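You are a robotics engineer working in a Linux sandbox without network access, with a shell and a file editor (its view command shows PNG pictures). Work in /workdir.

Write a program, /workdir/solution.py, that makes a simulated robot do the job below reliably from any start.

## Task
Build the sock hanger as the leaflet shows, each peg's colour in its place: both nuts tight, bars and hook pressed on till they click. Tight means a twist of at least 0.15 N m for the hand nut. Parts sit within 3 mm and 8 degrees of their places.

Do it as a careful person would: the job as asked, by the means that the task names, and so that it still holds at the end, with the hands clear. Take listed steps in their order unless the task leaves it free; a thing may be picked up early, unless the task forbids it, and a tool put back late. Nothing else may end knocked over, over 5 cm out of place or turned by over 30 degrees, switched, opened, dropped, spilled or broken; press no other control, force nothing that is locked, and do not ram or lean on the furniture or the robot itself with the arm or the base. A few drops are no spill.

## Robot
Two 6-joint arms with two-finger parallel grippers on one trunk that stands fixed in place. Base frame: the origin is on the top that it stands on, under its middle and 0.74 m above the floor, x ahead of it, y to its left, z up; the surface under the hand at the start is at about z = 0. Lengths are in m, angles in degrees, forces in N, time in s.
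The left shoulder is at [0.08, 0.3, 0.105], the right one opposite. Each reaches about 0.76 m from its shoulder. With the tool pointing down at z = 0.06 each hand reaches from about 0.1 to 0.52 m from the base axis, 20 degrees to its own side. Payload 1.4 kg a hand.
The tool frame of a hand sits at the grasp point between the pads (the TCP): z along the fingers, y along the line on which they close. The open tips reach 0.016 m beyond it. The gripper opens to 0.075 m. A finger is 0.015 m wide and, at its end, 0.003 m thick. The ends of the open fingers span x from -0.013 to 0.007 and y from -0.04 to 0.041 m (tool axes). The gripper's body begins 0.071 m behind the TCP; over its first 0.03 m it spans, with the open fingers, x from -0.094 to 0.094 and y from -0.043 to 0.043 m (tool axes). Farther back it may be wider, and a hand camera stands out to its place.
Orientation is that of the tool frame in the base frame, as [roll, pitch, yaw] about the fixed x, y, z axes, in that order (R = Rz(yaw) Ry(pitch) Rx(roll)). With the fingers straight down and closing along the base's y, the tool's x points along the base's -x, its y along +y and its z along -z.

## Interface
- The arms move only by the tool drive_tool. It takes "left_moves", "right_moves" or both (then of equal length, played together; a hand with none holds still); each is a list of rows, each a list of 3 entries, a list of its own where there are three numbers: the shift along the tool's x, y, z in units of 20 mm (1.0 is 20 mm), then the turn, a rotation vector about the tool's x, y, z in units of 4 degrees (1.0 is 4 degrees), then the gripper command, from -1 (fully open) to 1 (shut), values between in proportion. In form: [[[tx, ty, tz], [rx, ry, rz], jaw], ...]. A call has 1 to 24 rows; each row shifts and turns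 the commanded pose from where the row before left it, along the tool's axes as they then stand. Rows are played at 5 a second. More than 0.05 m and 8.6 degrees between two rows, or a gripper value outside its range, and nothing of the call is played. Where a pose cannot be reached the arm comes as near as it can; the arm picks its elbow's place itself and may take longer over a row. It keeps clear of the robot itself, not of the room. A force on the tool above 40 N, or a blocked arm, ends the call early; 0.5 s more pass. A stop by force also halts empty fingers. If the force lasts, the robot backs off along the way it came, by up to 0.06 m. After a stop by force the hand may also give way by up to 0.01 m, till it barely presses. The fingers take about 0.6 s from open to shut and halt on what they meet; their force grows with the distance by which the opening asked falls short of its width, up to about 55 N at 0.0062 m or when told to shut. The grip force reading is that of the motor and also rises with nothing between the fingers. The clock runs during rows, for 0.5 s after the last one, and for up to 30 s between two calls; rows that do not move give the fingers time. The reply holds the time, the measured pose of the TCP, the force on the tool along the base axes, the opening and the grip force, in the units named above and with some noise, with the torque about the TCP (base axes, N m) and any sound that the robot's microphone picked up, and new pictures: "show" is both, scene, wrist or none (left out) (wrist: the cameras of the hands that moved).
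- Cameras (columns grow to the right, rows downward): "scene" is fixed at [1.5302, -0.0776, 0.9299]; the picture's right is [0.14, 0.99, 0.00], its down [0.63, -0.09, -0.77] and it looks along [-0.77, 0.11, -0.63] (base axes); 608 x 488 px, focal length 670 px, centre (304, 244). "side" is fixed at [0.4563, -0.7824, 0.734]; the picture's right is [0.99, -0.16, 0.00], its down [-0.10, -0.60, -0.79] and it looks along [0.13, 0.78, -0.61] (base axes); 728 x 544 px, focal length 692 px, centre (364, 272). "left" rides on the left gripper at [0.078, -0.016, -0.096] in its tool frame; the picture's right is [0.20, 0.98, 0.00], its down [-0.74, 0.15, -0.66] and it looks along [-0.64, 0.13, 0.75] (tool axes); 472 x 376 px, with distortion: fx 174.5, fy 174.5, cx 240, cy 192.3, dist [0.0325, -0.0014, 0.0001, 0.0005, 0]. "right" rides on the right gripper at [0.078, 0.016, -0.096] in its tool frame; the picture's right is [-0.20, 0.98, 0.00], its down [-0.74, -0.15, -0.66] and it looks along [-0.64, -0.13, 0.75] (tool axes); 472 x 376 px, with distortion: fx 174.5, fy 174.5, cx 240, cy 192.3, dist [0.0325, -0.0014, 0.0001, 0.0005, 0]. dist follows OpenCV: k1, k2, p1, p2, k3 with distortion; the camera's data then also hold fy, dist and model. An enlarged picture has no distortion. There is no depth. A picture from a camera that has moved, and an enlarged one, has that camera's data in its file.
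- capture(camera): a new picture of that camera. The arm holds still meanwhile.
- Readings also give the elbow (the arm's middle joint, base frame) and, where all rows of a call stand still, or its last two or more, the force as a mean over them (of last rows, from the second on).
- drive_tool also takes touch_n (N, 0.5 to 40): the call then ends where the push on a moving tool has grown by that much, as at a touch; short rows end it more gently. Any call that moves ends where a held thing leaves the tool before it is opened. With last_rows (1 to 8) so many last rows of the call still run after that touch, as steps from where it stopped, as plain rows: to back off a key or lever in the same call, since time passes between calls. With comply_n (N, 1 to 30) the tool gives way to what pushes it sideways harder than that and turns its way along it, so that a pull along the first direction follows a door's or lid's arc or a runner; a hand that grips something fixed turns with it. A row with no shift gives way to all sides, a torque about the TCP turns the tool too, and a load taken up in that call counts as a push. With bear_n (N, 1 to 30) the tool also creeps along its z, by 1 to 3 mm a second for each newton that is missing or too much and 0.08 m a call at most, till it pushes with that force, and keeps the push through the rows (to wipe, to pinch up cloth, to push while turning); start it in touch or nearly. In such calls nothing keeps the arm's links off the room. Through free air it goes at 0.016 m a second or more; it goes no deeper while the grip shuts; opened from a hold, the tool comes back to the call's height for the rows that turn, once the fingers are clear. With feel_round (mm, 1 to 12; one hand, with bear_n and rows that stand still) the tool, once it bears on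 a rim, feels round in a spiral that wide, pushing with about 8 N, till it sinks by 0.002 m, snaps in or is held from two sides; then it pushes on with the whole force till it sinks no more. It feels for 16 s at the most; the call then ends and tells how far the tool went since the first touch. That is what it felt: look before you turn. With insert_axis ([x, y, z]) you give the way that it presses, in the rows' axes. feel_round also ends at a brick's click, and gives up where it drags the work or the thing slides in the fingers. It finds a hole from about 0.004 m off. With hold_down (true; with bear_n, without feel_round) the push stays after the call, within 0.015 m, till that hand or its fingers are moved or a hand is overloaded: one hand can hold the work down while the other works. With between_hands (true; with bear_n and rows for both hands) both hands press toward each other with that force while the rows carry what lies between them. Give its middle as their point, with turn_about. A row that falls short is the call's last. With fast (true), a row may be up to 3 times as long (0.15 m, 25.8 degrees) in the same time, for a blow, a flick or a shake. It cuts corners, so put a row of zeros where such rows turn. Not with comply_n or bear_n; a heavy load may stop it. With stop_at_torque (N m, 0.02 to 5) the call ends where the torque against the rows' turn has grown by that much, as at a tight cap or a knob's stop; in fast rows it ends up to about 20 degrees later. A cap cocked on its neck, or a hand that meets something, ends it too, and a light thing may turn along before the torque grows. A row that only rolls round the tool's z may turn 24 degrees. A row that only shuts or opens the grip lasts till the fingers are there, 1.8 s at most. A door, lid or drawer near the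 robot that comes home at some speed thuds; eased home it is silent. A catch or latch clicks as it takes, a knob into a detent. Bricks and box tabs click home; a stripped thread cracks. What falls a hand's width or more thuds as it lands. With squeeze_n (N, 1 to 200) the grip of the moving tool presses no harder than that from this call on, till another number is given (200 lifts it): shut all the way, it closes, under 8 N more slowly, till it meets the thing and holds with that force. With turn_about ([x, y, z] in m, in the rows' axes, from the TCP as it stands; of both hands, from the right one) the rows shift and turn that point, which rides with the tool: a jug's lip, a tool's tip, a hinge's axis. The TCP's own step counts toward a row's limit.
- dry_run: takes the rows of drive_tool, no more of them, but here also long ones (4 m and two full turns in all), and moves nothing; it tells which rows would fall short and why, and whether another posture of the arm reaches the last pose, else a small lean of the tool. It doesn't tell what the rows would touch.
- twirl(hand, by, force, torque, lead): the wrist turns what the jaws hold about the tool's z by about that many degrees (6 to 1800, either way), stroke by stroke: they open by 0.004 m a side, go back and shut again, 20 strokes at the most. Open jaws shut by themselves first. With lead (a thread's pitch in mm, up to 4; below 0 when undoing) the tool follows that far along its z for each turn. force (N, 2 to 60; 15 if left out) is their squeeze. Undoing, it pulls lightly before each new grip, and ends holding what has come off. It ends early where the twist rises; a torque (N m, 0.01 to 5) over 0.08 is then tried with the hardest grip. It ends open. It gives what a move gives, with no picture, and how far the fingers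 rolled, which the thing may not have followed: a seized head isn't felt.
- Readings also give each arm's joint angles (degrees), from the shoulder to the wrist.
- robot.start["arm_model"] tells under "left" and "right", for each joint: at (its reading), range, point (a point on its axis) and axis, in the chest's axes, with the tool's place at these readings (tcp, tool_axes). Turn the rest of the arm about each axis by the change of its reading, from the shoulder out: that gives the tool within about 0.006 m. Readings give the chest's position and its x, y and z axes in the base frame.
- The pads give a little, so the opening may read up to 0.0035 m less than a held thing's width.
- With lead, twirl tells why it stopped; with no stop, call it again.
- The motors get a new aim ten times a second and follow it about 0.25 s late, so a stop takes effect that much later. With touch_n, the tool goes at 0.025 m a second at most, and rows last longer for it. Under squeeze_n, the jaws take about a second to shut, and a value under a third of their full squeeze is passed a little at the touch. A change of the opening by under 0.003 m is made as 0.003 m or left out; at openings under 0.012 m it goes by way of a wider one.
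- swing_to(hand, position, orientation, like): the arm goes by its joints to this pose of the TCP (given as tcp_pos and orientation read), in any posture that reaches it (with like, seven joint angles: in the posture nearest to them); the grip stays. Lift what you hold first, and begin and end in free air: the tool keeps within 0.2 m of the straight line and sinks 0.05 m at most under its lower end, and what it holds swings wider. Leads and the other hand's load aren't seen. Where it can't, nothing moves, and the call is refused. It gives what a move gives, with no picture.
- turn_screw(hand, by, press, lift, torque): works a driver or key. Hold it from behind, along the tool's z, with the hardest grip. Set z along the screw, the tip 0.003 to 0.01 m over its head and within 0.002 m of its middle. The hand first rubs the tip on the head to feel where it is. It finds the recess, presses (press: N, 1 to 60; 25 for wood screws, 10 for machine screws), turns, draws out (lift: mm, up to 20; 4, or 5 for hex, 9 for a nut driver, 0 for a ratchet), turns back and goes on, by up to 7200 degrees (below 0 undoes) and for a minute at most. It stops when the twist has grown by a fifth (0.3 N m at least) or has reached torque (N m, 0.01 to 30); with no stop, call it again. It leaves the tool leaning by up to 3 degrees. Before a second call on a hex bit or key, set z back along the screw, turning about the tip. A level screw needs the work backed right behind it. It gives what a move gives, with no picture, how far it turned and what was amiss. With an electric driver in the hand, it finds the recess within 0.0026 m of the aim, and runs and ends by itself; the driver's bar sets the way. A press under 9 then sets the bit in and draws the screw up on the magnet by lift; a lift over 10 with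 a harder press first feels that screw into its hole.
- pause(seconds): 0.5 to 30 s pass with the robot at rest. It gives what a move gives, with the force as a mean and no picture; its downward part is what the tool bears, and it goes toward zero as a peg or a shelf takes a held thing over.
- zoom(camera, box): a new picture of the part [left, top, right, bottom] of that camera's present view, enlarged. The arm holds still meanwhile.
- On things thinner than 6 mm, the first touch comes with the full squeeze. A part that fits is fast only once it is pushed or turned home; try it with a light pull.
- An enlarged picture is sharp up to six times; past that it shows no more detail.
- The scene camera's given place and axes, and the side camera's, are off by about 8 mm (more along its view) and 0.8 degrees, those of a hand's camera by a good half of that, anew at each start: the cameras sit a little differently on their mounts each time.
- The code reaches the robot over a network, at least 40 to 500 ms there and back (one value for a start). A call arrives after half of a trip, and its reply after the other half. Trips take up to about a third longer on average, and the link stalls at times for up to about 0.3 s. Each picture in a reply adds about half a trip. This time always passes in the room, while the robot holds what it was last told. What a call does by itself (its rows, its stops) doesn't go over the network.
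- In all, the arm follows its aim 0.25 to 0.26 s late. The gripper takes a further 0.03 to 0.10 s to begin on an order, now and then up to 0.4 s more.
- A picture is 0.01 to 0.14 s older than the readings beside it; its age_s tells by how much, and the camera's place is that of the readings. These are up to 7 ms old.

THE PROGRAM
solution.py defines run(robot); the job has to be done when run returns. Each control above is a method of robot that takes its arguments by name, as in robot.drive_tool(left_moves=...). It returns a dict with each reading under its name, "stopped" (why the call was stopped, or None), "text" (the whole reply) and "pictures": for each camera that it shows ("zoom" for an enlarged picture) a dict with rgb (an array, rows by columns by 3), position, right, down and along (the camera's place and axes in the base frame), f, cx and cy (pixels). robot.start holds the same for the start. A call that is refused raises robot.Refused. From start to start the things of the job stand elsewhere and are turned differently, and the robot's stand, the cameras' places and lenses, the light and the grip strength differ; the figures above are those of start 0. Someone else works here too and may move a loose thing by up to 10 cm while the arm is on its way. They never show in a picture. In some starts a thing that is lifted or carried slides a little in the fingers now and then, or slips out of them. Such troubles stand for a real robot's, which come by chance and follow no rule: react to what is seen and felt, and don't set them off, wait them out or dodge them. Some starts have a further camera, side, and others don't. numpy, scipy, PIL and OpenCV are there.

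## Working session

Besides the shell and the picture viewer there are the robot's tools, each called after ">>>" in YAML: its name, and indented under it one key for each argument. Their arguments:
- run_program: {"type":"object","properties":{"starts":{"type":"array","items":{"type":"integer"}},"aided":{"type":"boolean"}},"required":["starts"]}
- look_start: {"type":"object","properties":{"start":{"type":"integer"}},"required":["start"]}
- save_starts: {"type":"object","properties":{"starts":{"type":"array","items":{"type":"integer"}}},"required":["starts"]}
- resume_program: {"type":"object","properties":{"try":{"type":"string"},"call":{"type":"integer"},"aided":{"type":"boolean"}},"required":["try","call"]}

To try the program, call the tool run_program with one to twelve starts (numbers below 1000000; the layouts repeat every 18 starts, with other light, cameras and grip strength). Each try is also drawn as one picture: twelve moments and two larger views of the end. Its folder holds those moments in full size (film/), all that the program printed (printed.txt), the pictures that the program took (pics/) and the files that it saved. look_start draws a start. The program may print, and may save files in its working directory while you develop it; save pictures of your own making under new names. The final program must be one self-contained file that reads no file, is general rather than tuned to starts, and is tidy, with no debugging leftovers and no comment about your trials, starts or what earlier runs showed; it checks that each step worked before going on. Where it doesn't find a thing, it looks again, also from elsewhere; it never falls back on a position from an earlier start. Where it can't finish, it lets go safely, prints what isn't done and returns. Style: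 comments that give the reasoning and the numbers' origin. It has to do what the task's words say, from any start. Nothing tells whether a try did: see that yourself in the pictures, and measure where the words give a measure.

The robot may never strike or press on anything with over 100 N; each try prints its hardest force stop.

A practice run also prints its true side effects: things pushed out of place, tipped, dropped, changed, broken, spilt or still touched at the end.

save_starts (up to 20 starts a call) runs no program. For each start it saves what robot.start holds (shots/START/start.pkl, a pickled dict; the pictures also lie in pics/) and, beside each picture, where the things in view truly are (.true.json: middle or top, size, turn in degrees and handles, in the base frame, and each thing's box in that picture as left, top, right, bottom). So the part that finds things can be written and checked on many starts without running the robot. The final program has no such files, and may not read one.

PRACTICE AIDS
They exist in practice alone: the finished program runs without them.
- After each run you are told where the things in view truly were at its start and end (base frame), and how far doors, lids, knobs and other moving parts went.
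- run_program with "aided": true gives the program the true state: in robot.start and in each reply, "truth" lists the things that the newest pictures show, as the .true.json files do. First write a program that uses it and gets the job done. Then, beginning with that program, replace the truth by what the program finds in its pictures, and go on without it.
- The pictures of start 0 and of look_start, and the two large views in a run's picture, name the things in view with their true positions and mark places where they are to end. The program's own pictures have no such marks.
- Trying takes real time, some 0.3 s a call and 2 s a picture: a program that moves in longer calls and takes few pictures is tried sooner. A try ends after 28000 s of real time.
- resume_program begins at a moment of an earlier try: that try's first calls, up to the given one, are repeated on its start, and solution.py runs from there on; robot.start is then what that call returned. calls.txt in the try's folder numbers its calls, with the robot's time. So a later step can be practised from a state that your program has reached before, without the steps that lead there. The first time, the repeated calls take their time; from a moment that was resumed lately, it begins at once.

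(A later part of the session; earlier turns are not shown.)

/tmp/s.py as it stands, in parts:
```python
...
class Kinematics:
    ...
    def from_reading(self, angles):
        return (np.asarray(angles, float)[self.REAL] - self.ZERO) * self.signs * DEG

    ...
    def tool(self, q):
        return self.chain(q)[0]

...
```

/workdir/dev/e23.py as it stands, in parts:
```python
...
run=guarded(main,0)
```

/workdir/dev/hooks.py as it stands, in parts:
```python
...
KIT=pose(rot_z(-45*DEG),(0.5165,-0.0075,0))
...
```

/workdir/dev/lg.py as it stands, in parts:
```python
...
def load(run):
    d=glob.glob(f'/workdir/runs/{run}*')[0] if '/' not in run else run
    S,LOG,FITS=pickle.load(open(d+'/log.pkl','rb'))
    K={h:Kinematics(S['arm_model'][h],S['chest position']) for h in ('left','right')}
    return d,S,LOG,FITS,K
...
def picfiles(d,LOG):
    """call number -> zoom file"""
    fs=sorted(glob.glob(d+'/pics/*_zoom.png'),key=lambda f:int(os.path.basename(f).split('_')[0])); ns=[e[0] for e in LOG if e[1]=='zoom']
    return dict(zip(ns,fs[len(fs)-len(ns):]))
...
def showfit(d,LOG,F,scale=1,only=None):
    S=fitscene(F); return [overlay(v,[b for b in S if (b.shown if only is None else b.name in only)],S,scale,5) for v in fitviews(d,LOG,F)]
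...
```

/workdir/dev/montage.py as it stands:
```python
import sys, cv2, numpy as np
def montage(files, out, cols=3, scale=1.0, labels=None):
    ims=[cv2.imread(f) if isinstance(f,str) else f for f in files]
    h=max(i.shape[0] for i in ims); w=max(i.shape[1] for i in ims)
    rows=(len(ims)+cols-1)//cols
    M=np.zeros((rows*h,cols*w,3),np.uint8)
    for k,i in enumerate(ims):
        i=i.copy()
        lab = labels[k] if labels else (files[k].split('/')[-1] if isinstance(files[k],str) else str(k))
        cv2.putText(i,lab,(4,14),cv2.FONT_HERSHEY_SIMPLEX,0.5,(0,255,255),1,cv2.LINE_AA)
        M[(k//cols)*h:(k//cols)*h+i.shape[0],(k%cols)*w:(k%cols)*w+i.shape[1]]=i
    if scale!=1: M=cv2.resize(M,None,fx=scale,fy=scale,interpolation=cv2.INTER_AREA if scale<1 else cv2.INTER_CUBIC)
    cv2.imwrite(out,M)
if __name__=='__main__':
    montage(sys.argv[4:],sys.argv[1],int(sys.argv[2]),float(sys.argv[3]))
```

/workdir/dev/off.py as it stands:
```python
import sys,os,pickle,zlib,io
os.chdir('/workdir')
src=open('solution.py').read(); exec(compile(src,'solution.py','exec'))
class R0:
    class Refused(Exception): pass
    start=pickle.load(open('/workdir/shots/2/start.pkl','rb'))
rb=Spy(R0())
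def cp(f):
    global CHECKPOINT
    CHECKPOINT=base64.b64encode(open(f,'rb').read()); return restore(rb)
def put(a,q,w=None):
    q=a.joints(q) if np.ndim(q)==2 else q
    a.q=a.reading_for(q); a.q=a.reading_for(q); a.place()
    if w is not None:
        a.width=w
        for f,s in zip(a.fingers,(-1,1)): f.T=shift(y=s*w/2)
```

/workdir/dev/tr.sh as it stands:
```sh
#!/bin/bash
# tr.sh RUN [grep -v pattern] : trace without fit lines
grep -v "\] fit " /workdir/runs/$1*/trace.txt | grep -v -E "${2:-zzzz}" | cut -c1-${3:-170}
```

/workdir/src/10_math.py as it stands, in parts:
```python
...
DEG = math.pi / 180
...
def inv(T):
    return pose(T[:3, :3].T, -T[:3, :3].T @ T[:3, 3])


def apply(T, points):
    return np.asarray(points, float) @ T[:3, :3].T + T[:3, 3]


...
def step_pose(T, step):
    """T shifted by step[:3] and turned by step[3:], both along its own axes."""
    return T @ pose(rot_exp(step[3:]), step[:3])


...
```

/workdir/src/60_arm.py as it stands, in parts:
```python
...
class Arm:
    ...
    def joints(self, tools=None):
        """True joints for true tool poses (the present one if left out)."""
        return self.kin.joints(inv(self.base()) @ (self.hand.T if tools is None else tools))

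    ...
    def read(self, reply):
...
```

```bash
cd /workdir; dev/tr.sh 033_start7 "push|  turn 15|cpu|\^|File|self\." 165 | sed 's/^\[\([0-9]*\) \([0-9]*\)s\]/\1/' | sed 's/  */ /g' | head -62; cat > /tmp/t3.py <<'E'
exec(open('/workdir/dev/lg.py').read())
d,S,LOG,FITS,K=load('033_start7'); pf=picfiles(d,LOG)
ims=[]
for F in FITS:
    if F['n'] in(873,879): ims+=showfit(d,LOG,F,1)
for i,im in enumerate(ims): cv2.imwrite(f'/tmp/o{i}.png',im)
import subprocess
subprocess.run(['python3','dev/montage.py','view/m33.png','2','1']+[f'/tmp/o{i}.png' for i in range(len(ims))])
E
python3 /tmp/t3.py
```

```text
703 plan yellow 6.8 right [-272. -92. 76.] [80. 81.8 14. ] (59, 90, array([0., 3., 2.])) 0.025
710 grip [ 0.33 -0.05 -1.46]
718 over [-0.62 0.15 8.15] aside [0. 0.] roll 0.4
721 peck [ -0.22 -2.15 -17.16] seen [ -0.83 -2.11 -19.87] [-1.31 0.06 0.47] base [-0.34 -0.26 -0.55 0.06 0.03 -0.03]
722 down [ 0.03 0.13 23.39 -0.18 -0.05 0.1 ] [4.4 1.6 0.6]
726 yellow [-0.07 0.37 -1.14 -0.32 -0.05 -0.5 ] spine [-0.32 0.16 0.6 0.58 -0.03 -0.12]
726 plan yellow 2.9 right [-228. -46. 76.] [ 80. -81.8 14. ] (38, 90, array([-0., -1., 2.])) 0.004
731 grip [1.11 0.33 0.69]
739 over [ 1.65 -0.86 6.59] aside [0. 0.] roll 0.2
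742 peck [-0.28 0.63 -6.08] seen [ 0.77 1.43 -5.67] [ 0.7 -0.66 0.63] base [-0.16 -0.24 -0.24 -0.01 0.08 -0.03]
743 down [-1.74 -2.57 8.98 -0.13 -0.14 0.15] [3.9 0.1 3.1]
747 yellow [ 0.5 -0.77 -0.3 -0.22 0.43 -1.78] spine [-0.92 -1.31 1.14 7. 0.07 0.08]
747 plan yellow 2.9 right [-228. 0. 76.] [-80. -81.8 14. ] (41, 90, array([-0., -1., 2.])) 0.004
754 grip [-0.89 0.88 -0.42]
762 over [ 0.44 -0.35 4.45] aside [0. 0.] roll 0.6
765 peck [-0.35 0.93 -5.25] seen [-0.9 3.26 0.69] [-5.13 -0.25 0.19] base [ 0.27 -0.76 1.03 5.24 0.02 0.03]
768 over [ 0.24 -3.49 4.17] aside [ 0.54 -1.8 ] roll 0.6
771 peck [ 1.14 -1.1 -1.45] seen [2.82 0.49 0.2 ] [-0.21 -1.35 -0.48] base [-0.1 -0.12 0.25 1.67 0.02 0.01]
774 over [ 0.59 -1.23 7.72] aside [-0.87 -2.04] roll 0.6
777 peck [-1.4 -2.1 -4.15] seen [-1.22 0.52 0.63] [-4.11 -0.2 0.11] base [ 0. -0.87 0.94 4.48 0.01 0.03]
780 over [-0.28 -1.41 6.69] aside [-0.38 -2.25] roll 0.6
783 peck [ 0.22 -1.78 -4.33] seen [1.5 1.06 0.28] [-3.49 -1.19 -0.92] base [-0.22 -0.7 0.7 4.38 0.02 0.02]
786 over [-1.61 -1.17 6.77] aside [-0.83 -2.57] roll 0.6
789 peck [-0.94 -2.11 -2.93] seen [ 0.02 -0.38 0.28] [-2.58 -1.07 -0.88] base [-0.03 -0.67 0.58 3.5 0.05 0.02]
792 over [-0.76 -1.09 8.41] aside [-0.84 -2.46] roll 0.6
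795 peck [-0.11 -1.34 -6.09] seen [0.89 1.53 0.39] [-5.64 -0.28 -0.47] base [ 0.26 -0.46 1.31 5.89 -0.02 -0.01]
798 over [-2.02 -4.11 6.37] aside [-1.11 -2.92] roll 0.6
801 peck [-1.79 -2.12 -1.53] seen [-1.85 -0.61 0.14] [-0.41 -0.48 -0.55] base [-0.09 -0.14 0.35 1.5 0.01 0.01]
804 over [-0.42 -1.27 7.98] aside [-0.55 -2.73] roll 0.6
807 peck [-0.32 -2.98 -7.19] seen [1.77 0.26 0.69] [-6.54 -0.39 -0.32] base [-0.21 -0.88 1.17 6.5 0. 0.01]
810 over [-0.02 -4.42 6.2 ] aside [-1.08 -2.81] roll 0.6
813 peck [-1.65 -2.13 -4.1 ] seen [-0.74 -0.42 -0.41] [-2.69 -0.1 -0.33] base [ 0.3 -0.06 0.82 3.37 -0.04 0. ]
816 over [-0.1 -2.9 4.66] aside [-0.86 -2.68] roll 0.6
819 peck [-1.81 -2.52 -3.41] seen [-1.36 0.08 0.31] [-2.99 -1.04 -0.41] base [-0.01 -0.76 0.92 4.07 0.03 0.04]
822 over [-0.66 -1.95 6.18] aside [-0.45 -2.71] roll 0.6
825 peck [-0.09 -1.81 -4.43] seen [1.52 1.27 0.31] [-4.87 -0.82 -0.49] base [ 0.28 -0.2 1.78 5.65 -0.04 -0.02]
828 over [-0.84 -3.86 5.09] aside [-0.9 -3.09] roll 0.6
831 peck [-1.33 -1.31 -4.9 ] seen [-0.02 1.24 0.1 ] [-3.63 -0.55 -0.55] base [-0.06 -0.71 0.73 4.33 -0.01 0.03]
834 over [-0.02 -3.26 7.73] aside [-0.9 -3.46] roll 0.6
837 peck [-0.8 -2.93 -2.43] seen [-1.12 -0.79 0.14] [-1.47 -0.71 -0.08] base [ 0. -0.47 0.57 2.5 0.02 0.01]
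840 over [-1.13 -2.27 8.91] aside [-0.56 -3.22] roll 0.6
843 peck [-1.06 -2.29 -7.09] seen [-1.23 0.93 0.75] [-6.8 0.18 -0.02] base [ 0.04 -1.2 1.22 6.82 0.01 0.02]
846 over [ 0.12 0.51 14.91] aside [-0.19 -3.5 ] roll 7.2
849 peck [ 1.42 -1.09 0.49] seen [ 3.23 -0.69 0.42] [ 0.52 -0. 0.06] base [-0.27 -0.06 -0.2 0.28 0.02 -0. ]
852 over [-0.32 -3.36 5.32] aside [-1.09 -3.29] roll 7.1
855 peck [-1.88 -0.28 0.35] seen [-2.23 -0.11 0.48] [0.28 0.38 0.37] base [-0.14 -0.04 -0.13 0.42 0.01 0.01]
858 over [ 0.5 -3.33 5.43] aside [-0.42 -3.26] roll 7.3
861 peck [ 0.53 -2.08 -0.56] seen [ 2.34 -1.23 0.26] [-0.43 -0.6 -0.49] base [-0.35 -0.1 -0.17 1.05 0.04 0. ]
864 over [-1.47 -4.95 5.12] aside [-1.13 -2.89] roll 7.7
867 peck [-2.02 -0.35 0.4 ] seen [-2.13 -0.07 0.41] [ 1.04 -0.06 0.09] base [ 0. 0.12 -0.26 -0.14 0.03 0. ]
870 over [ 0.19 -2.59 6.68] aside [-0.49 -2.87] roll 7.3
873 peck [ 0.14 -0.68 -0.78] seen [0.93 0.15 0.3 ] [ 0.01 0.11 -0.22] base [-0.23 -0.02 -0.2 0.9 0.02 -0.01]
876 over [-1.22 -4.03 10.06] aside [-0.76 -2.92] roll 7.5
879 peck [-1.62 -0.85 -1.01] seen [-1.08 -0.27 0.22] [0.08 0.16 0.07] base [ 0.06 0.33 -0.3 0.58 0.02 0.01]
 raise Trouble(f'the {part.name} did not go in')
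<run_path>.Trouble: the yellow did not go in
```

View /workdir/view/m33.png

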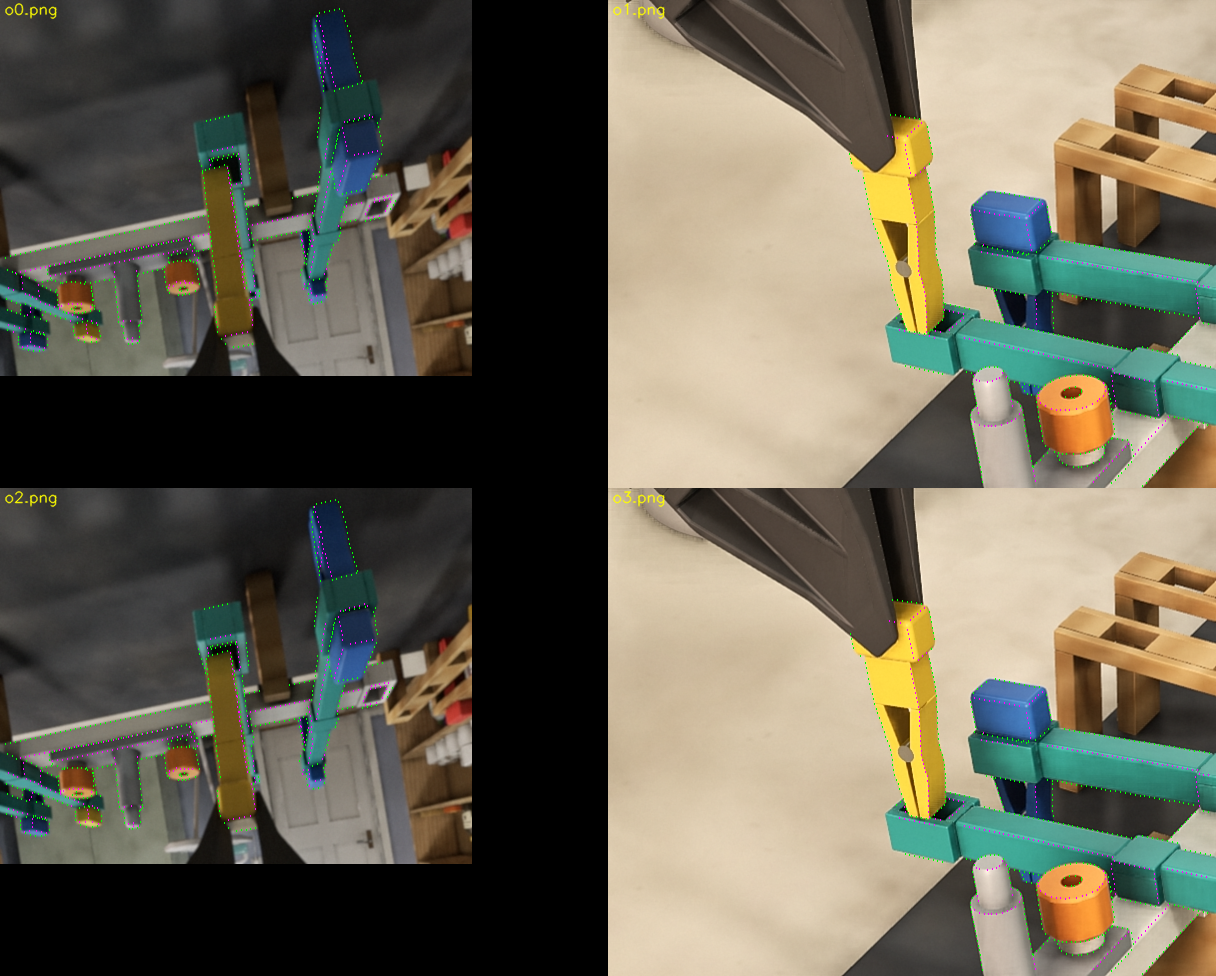

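```bash
cd /workdir && cat > /tmp/t3.py <<'E'
exec(open('/workdir/dev/lg.py').read())
d,S,LOG,FITS,K=load('033_start7'); k=K['right']
aim={n:k.from_reading(kw['like']) for n,name,kw,r,_ in LOG if name=='swing_to' and kw['hand']=='right'}
rows=[]
for F in FITS:
    if F['n']<759: continue
    q=F['arms']['right'][0]; fr={n:T for n,T,s in F['free']}; tip=apply(inv(KIT)@fr['yellow'],(0,0,-.058)); tr=k.joints(fr['right'])
    a=aim.get(F['n']-2,q*np.nan); rt=apply(inv(KIT)@k.tool(q),apply(inv(fr['right'])@fr['yellow'],(0,0,-.058)))
    print(F['n'],'q1 %.2f aim-q %5.2f true-q %5.2f'%(q[0]/DEG,(a-q)[0]/DEG,(tr-q)[0]/DEG),'| aim-q',((a-q)/DEG)[4:],'true-q',((tr-q)/DEG)[4:],'tip',tip*1e3,'tip-read',(tip-rt)*1e3)
E
python3 /tmp/t3.py
```

```text
759 q1 39.18 aim-q   nan true-q -0.30 | aim-q [nan nan] true-q [-1.16  0.03] tip [-79.74 -89.91 104.92] tip-read [-2.37 -0.24 -1.07]
762 q1 40.18 aim-q  0.42 true-q -0.61 | aim-q [ 0.44 -0.43] true-q [-1.21  0.07] tip [-80.68 -83.61 105.88] tip-read [-0.18 -0.53 -1.88]
765 q1 40.41 aim-q  0.29 true-q -0.67 | aim-q [0.46 0.46] true-q [-1.36 -0.06] tip [-81.67 -81.7   95.97] tip-read [-0.03 -0.29 -1.76]
768 q1 39.84 aim-q -0.20 true-q -0.29 | aim-q [0.48 0.4 ] true-q [-1.25 -0.04] tip [-80.86 -86.56 105.56] tip-read [-2.72 -0.54 -2.41]
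771 q1 39.65 aim-q -0.11 true-q -0.35 | aim-q [-0.29 -0.19] true-q [-1.3   0.01] tip [-78.3  -83.07  99.54] tip-read [-2.48 -0.53 -2.1 ]
774 q1 40.14 aim-q  0.53 true-q -0.62 | aim-q [0.64 0.53] true-q [-1.25 -0.01] tip [-80.48 -84.37 109.1 ] tip-read [-0.09 -0.33 -1.75]
777 q1 40.33 aim-q  0.37 true-q -0.61 | aim-q [0.1  0.35] true-q [-1.17 -0.02] tip [-82.22 -84.28  96.57] tip-read [ 0.19 -0.35 -2.43]
780 q1 39.84 aim-q -0.22 true-q -0.25 | aim-q [ 0.04 -0.21] true-q [-1.23  0.06] tip [-81.33 -84.56 108.05] tip-read [-3.02 -0.1  -1.75]
783 q1 39.92 aim-q -0.07 true-q -0.47 | aim-q [-0.45 -0.42] true-q [-1.28 -0.02] tip [-79.71 -83.57  96.17] tip-read [-1.4  -0.4  -2.03]
786 q1 40.39 aim-q  0.22 true-q -0.58 | aim-q [-0.04  0.29] true-q [-1.2   0.07] tip [-82.74 -84.31 108.1 ] tip-read [-0.3  -0.23 -2.23]
789 q1 40.00 aim-q -0.25 true-q -0.34 | aim-q [0.31 0.  ] true-q [-1.34  0.02] tip [-81.07 -84.85  97.22] tip-read [-2.74 -0.23 -2.77]
792 q1 39.98 aim-q  0.03 true-q -0.27 | aim-q [-0.22  0.3 ] true-q [-1.11  0.04] tip [-82.06 -84.35 109.58] tip-read [-2.41 -0.13 -2.27]
795 q1 39.32 aim-q -0.17 true-q -0.29 | aim-q [-0.42 -0.43] true-q [-1.07  0.08] tip [-80.14 -83.09  94.54] tip-read [-2.12  0.13 -1.39]
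798 q1 39.87 aim-q  0.28 true-q -0.56 | aim-q [-0.33 -0.07] true-q [-1.08  0.08] tip [-83.16 -87.11 107.64] tip-read [-0.13 -0.89 -3.03]
801 q1 40.25 aim-q  0.41 true-q -0.67 | aim-q [0.86 0.4 ] true-q [-1.37  0.02] tip [-83.03 -84.02  99.66] tip-read [-0.24 -0.47 -2.44]
804 q1 39.84 aim-q -0.24 true-q -0.23 | aim-q [0.53 0.08] true-q [-1.24  0.13] tip [-81.73 -84.4  109.13] tip-read [-3.33 -0.14 -2.41]
807 q1 39.67 aim-q -0.19 true-q -0.36 | aim-q [-0.31 -0.38] true-q [-1.23  0.04] tip [-79.73 -84.76  93.69] tip-read [-2.1   0.29 -1.95]
810 q1 40.06 aim-q  0.47 true-q -0.58 | aim-q [0.58 0.45] true-q [-1.2   0.03] tip [-81.24 -87.48 107.35] tip-read [-0.38 -0.78 -3.08]
813 q1 39.31 aim-q -0.13 true-q -0.25 | aim-q [-0.14 -0.4 ] true-q [-1.19  0.  ] tip [-81.63 -84.08  96.68] tip-read [-2.79 -0.08 -1.17]
816 q1 39.67 aim-q  0.47 true-q -0.68 | aim-q [ 0.43 -0.34] true-q [-1.41  0.1 ] tip [-81.12 -85.86 106.02] tip-read [-0.38  0.21 -0.83]
819 q1 40.59 aim-q  0.36 true-q -0.74 | aim-q [0.74 0.45] true-q [-1.49 -0.06] tip [-82.3  -84.41  96.81] tip-read [-0.06 -0.22 -2.56]
822 q1 40.13 aim-q -0.30 true-q -0.29 | aim-q [0.61 0.28] true-q [-1.31  0.08] tip [-81.86 -85.06 107.39] tip-read [-3.09 -0.26 -1.96]
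825 q1 39.64 aim-q -0.12 true-q -0.33 | aim-q [-0.09 -0.28] true-q [-1.13 -0.04] tip [-79.4  -82.93  95.27] tip-read [-1.84  0.3  -1.06]
828 q1 40.36 aim-q  0.24 true-q -0.61 | aim-q [0.15 0.19] true-q [-1.34  0.01] tip [-82.09 -86.89 106.26] tip-read [-0.63 -0.62 -2.15]
831 q1 39.49 aim-q -0.32 true-q -0.33 | aim-q [-0.42 -0.59] true-q [-1.22  0.07] tip [-81.23 -83.28  95.9 ] tip-read [-2.4  -0.21 -1.71]
834 q1 39.35 aim-q  0.10 true-q -0.32 | aim-q [-0.09 -0.26] true-q [-1.08  0.09] tip [-81.01 -86.24 109.05] tip-read [-1.97 -0.61 -2.28]
837 q1 40.16 aim-q  0.43 true-q -0.71 | aim-q [0.64 0.51] true-q [-1.43 -0.04] tip [-82.06 -84.68  98.45] tip-read [-0.11 -0.33 -2.52]
840 q1 40.10 aim-q  0.03 true-q -0.52 | aim-q [0.37 0.21] true-q [-1.31  0.06] tip [-82.31 -85.38 110.11] tip-read [-1.24 -0.38 -2.12]
843 q1 40.23 aim-q  0.39 true-q -0.66 | aim-q [0.63 0.22] true-q [-1.39 -0.01] tip [-82.31 -84.43  93.49] tip-read [-0.28  0.14 -2.16]
846 q1 39.81 aim-q -0.30 true-q -0.27 | aim-q [ 0.45 -0.22] true-q [-1.32  0.08] tip [-80.95 -86.79 107.72] tip-read [-3.35 -1.01 -3.31]
849 q1 38.38 aim-q  0.01 true-q -0.36 | aim-q [-0.12 -0.33] true-q [-1.32 -0.12] tip [-78.08 -86.26  92.61] tip-read [-2.35 -0.99 -2.39]
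852 q1 39.20 aim-q  0.33 true-q -0.62 | aim-q [0.33 0.23] true-q [-1.27 -0.1 ] tip [-81.31 -89.36  97.84] tip-read [-0.07 -0.44 -1.89]
855 q1 39.62 aim-q  0.49 true-q -0.59 | aim-q [0.87 0.39] true-q [-1.37 -0.13] tip [-83.3  -85.59  92.71] tip-read [-0.7  -0.83 -2.16]
858 q1 39.21 aim-q -0.31 true-q -0.34 | aim-q [ 0.25 -0.02] true-q [-1.42 -0.13] tip [-80.4  -89.28  97.87] tip-read [-2.86 -0.19 -1.59]
861 q1 38.83 aim-q -0.10 true-q -0.42 | aim-q [-0.19 -0.3 ] true-q [-1.38 -0.14] tip [-78.88 -86.69  91.33] tip-read [-2.06 -0.44 -1.57]
864 q1 39.42 aim-q  0.43 true-q -0.64 | aim-q [0.48 0.22] true-q [-1.38 -0.17] tip [-82.29 -90.93  96.93] tip-read [-0.31 -0.58 -2.42]
867 q1 39.81 aim-q  0.39 true-q -0.68 | aim-q [0.63 0.05] true-q [-1.48 -0.14] tip [-82.88 -85.3   92.92] tip-read [-0.45 -0.75 -1.96]
870 q1 39.24 aim-q -0.27 true-q -0.32 | aim-q [ 0.44 -0.36] true-q [-1.38 -0.12] tip [-80.64 -88.73  99.26] tip-read [-2.8  -0.23 -1.97]
873 q1 38.90 aim-q -0.09 true-q -0.39 | aim-q [-0.06 -0.5 ] true-q [-1.32 -0.13] tip [-80.11 -85.23  91.81] tip-read [-1.98 -0.35 -1.37]
876 q1 39.50 aim-q  0.36 true-q -0.58 | aim-q [ 0.46 -0.41] true-q [-1.16 -0.08] tip [-82.12 -90.75 102.09] tip-read [-0.11 -1.32 -4.01]
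879 q1 39.02 aim-q -0.35 true-q -0.31 | aim-q [-0.29 -0.09] true-q [-1.21 -0.14] tip [-81.84 -85.41  91.77] tip-read [-2.17 -0.25 -1.24]
```

```bash
cd /workdir && cat > /tmp/t2.py <<'E'
exec(open('/workdir/dev/off.py').read())
for f in ('runs/032_start7/cp_loose.pkl','runs/032_start7/cp_blue.pkl','runs/026_start2/cp_bars.pkl'):
  c=cp(f)
  for a in c.arms: print(a.side,'base',a.errors[:6]*MMD,'off',a.errors[6:12]/DEG,'sag',a.errors[12:18]/DEG,'\n   slack',a.errors[18:24]/DEG,'play',a.errors[24:]/DEG,'lag',(a.lag/DEG).T.ravel())
E
python3 /tmp/t2.py; cat > /tmp/t3.py <<'E'
exec(open('/workdir/dev/lg.py').read())
d,S,LOG,FITS,K=load('033_start7'); k=K['right']
for F in FITS:
    if not 759<=F['n']<=800: continue
    fr={n:T for n,T,s in F['free']}; st=F['strayed'].reshape(-1,6); i=[n for n,T,s in F['free']].index('right')
    prior=step_pose(fr['right'],-st[i]); q=F['arms']['right'][0]
    print(F['n'],q/DEG,'model',(k.joints(prior)-q)/DEG,'fit',(k.joints(fr['right'])-q)/DEG)
E
python3 /tmp/t3.py
```

```text
left base [14.17 -2.52 -4.74 -0.52 -0.8   0.4 ] off [ 0.1   0.71 -0.15  2.64 -0.22 -0.82] sag [ 0.    0.02  0.04  0.92 -0.07  0.55] 
   slack [0.12 0.01 0.01 0.01 0.05 0.04] play [-0.01  0.01  0.    0.02  0.    0.01] lag [-0.03 -0.12 -0.11 -0.03 -0.01 -0.03  0.21  0.81  0.39  0.47  0.31  0.24]
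right base [-1.65 -2.14 -1.07 -0.03 -0.36 -0.38] off [-0.1   0.56 -0.84  0.14 -1.87 -0.07] sag [ 0.   -0.    0.08  0.18  0.71  0.6 ] 
   slack [0.16 0.01 0.01 0.01 0.06 0.06] play [-0.12 -0.05  0.14  0.   -0.27 -0.11] lag [-0.01 -0.04 -0.01 -0.14  0.06  0.07  0.24  1.02  0.39  0.5   0.44  0.33]
left base [19.48 -1.33 -3.56 -0.28 -0.89  0.11] off [ 0.03 -0.41  2.12  2.27 -0.18 -1.27] sag [ 0.    0.05 -0.12  0.83  2.18  0.57] 
   slack [0.17 0.01 0.01 0.01 0.05 0.02] play [ 0.03 -0.08 -0.13 -0.18  0.2   0.42] lag [-0.03 -0.05 -0.22  0.09 -0.05  0.02  0.23  0.95  0.54  0.56  0.4   0.38]
right base [-0.11 -1.18  1.97 -0.19 -0.44 -0.44] off [-0.11  0.52 -0.32  0.45 -1.91 -0.14] sag [ 0.   -0.    0.12 -0.75  0.98  0.61] 
   slack [0.21 0.01 0.01 0.01 0.07 0.06] play [-0.  0. -0. -0.  0.  0.] lag [-0.03  0.03 -0.26  0.15  0.05 -0.19  0.24  0.84  0.71  0.69  0.51  0.4 ]
left base [ 9.32 -1.21  0.91 -0.3  -0.59  0.83] off [ 0.21  0.3   0.46  1.59  1.77 -0.7 ] sag [0.   0.06 0.14 0.47 1.21 0.59] 
   slack [0.21 0.01 0.01 0.01 0.06 0.05] play [ 0. -0. -0. -0.  0.  0.] lag [ 0.07  0.07 -0.   -0.09  0.23  0.18  0.29  0.77  0.51  0.51  0.34  0.33]
right base [-0.78  2.54  2.18 -0.21 -0.5   0.32] off [ 0.08  0.28 -0.27 -0.99  1.41 -0.35] sag [0.   0.03 0.12 0.52 0.64 0.62] 
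   slack [0.17 0.01 0.01 0.01 0.06 0.05] play [ 0.05  0.15  0.06 -0.07  0.01 -0.14] lag [ 0.03 -0.37  0.09 -0.23  0.07  0.02  0.23  0.94  0.51  0.56  0.32  0.47]
759 [ 39.18   1.55 101.31  29.35  -2.89  -3.46] model [-0.26 -0.05  0.52 -0.2  -1.45 -0.27] fit [-0.3  -0.21  0.55 -0.46 -1.16  0.03]
762 [40.18  9.05 89.37 39.56 -2.71 -5.57] model [-0.54 -0.17  0.6  -0.31 -1.29 -0.06] fit [-0.61 -0.08  0.5  -0.35 -1.21  0.07]
765 [40.41  9.54 90.91 37.82 -2.45 -5.19] model [-0.69 -0.07  0.49 -0.32 -1.36 -0.09] fit [-0.67 -0.04  0.44 -0.36 -1.36 -0.06]
768 [39.84  9.21 88.75 40.68 -2.52 -5.18] model [-0.31 -0.08  0.52 -0.29 -1.31 -0.1 ] fit [-0.29  0.    0.47 -0.27 -1.25 -0.04]
771 [39.65  8.35 91.8  37.26 -2.72 -5.59] model [-0.29 -0.01  0.47 -0.25 -1.27 -0.02] fit [-0.35 -0.05  0.49 -0.31 -1.3   0.01]
774 [40.14  9.06 88.59 40.42 -2.63 -5.24] model [-0.59 -0.03  0.49 -0.23 -1.38 -0.12] fit [-0.62 -0.08  0.49 -0.38 -1.25 -0.01]
777 [40.33  8.72 91.73 37.57 -2.69 -5.01] model [-0.58 -0.07  0.49 -0.34 -1.23 -0.07] fit [-0.61  0.05  0.43 -0.35 -1.17 -0.02]
780 [39.84  8.96 88.93 40.06 -2.71 -5.36] model [-0.28 -0.08  0.52 -0.31 -1.25 -0.03] fit [-0.25 -0.09  0.52 -0.41 -1.23  0.06]
783 [39.92  8.93 91.51 37.64 -2.66 -5.35] model [-0.38 -0.08  0.51 -0.36 -1.33 -0.04] fit [-0.47 -0.04  0.47 -0.34 -1.28 -0.02]
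786 [40.39  9.09 88.65 40.39 -2.58 -5.12] model [-0.52 -0.09  0.54 -0.33 -1.39 -0.1 ] fit [-0.58 -0.02  0.51 -0.42 -1.2   0.07]
789 [40.    8.43 91.87 37.54 -2.37 -5.13] model [-0.3  -0.02  0.51 -0.37 -1.26  0.01] fit [-0.34  0.11  0.39 -0.29 -1.34  0.02]
792 [39.98  8.56 89.12 39.97 -2.67 -4.97] model [-0.28 -0.05  0.53 -0.34 -1.21 -0.09] fit [-0.27 -0.09  0.62 -0.51 -1.11  0.04]
795 [39.32  9.63 90.81 38.35 -3.8  -5.44] model [-0.28 -0.08  0.6  -0.45 -1.16  0.11] fit [-0.29 -0.26  0.76 -0.71 -1.07  0.08]
798 [39.87  9.59 87.5  41.96 -3.84 -5.39] model [-0.54 -0.11  0.62 -0.4  -1.2   0.02] fit [-0.56 -0.03  0.66 -0.42 -1.08  0.08]
```

```bash
cd /workdir
python3 - <<'E'
import cv2,glob,numpy as np
ims=[]
for n in (3,7):
    for c in ('scene','side'):
        f=glob.glob(f'/workdir/shots/{n}/**/*{c}.png',recursive=True)
        if f: ims.append(f[0])
print(ims)
import subprocess; subprocess.run(['python3','dev/montage.py','view/m34.png','2','1']+ims)
import pickle
print([n for n in range(21) if 'side' not in pickle.load(open(f'/workdir/shots/{n}/start.pkl','rb'))['pictures']])
E
ls runs/001*/pics | head -50
```

```text
['/workdir/shots/3/pics/000_scene.png', '/workdir/shots/3/pics/000_side.png', '/workdir/shots/7/pics/000_scene.png', '/workdir/shots/7/pics/000_side.png']
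[]
000_left.json
000_left.png
000_right.json
000_right.png
000_scene.json
000_scene.png
000_side.json
000_side.png
001_zoom.json
001_zoom.png
002_zoom.json
002_zoom.png
003_zoom.json
003_zoom.png
004_zoom.json
004_zoom.png
005_zoom.json
005_zoom.png
006_zoom.json
006_zoom.png
007_zoom.json
007_zoom.png
008_zoom.json
008_zoom.png
009_zoom.json
009_zoom.png
010_zoom.json
010_zoom.png
011_zoom.json
011_zoom.png
```

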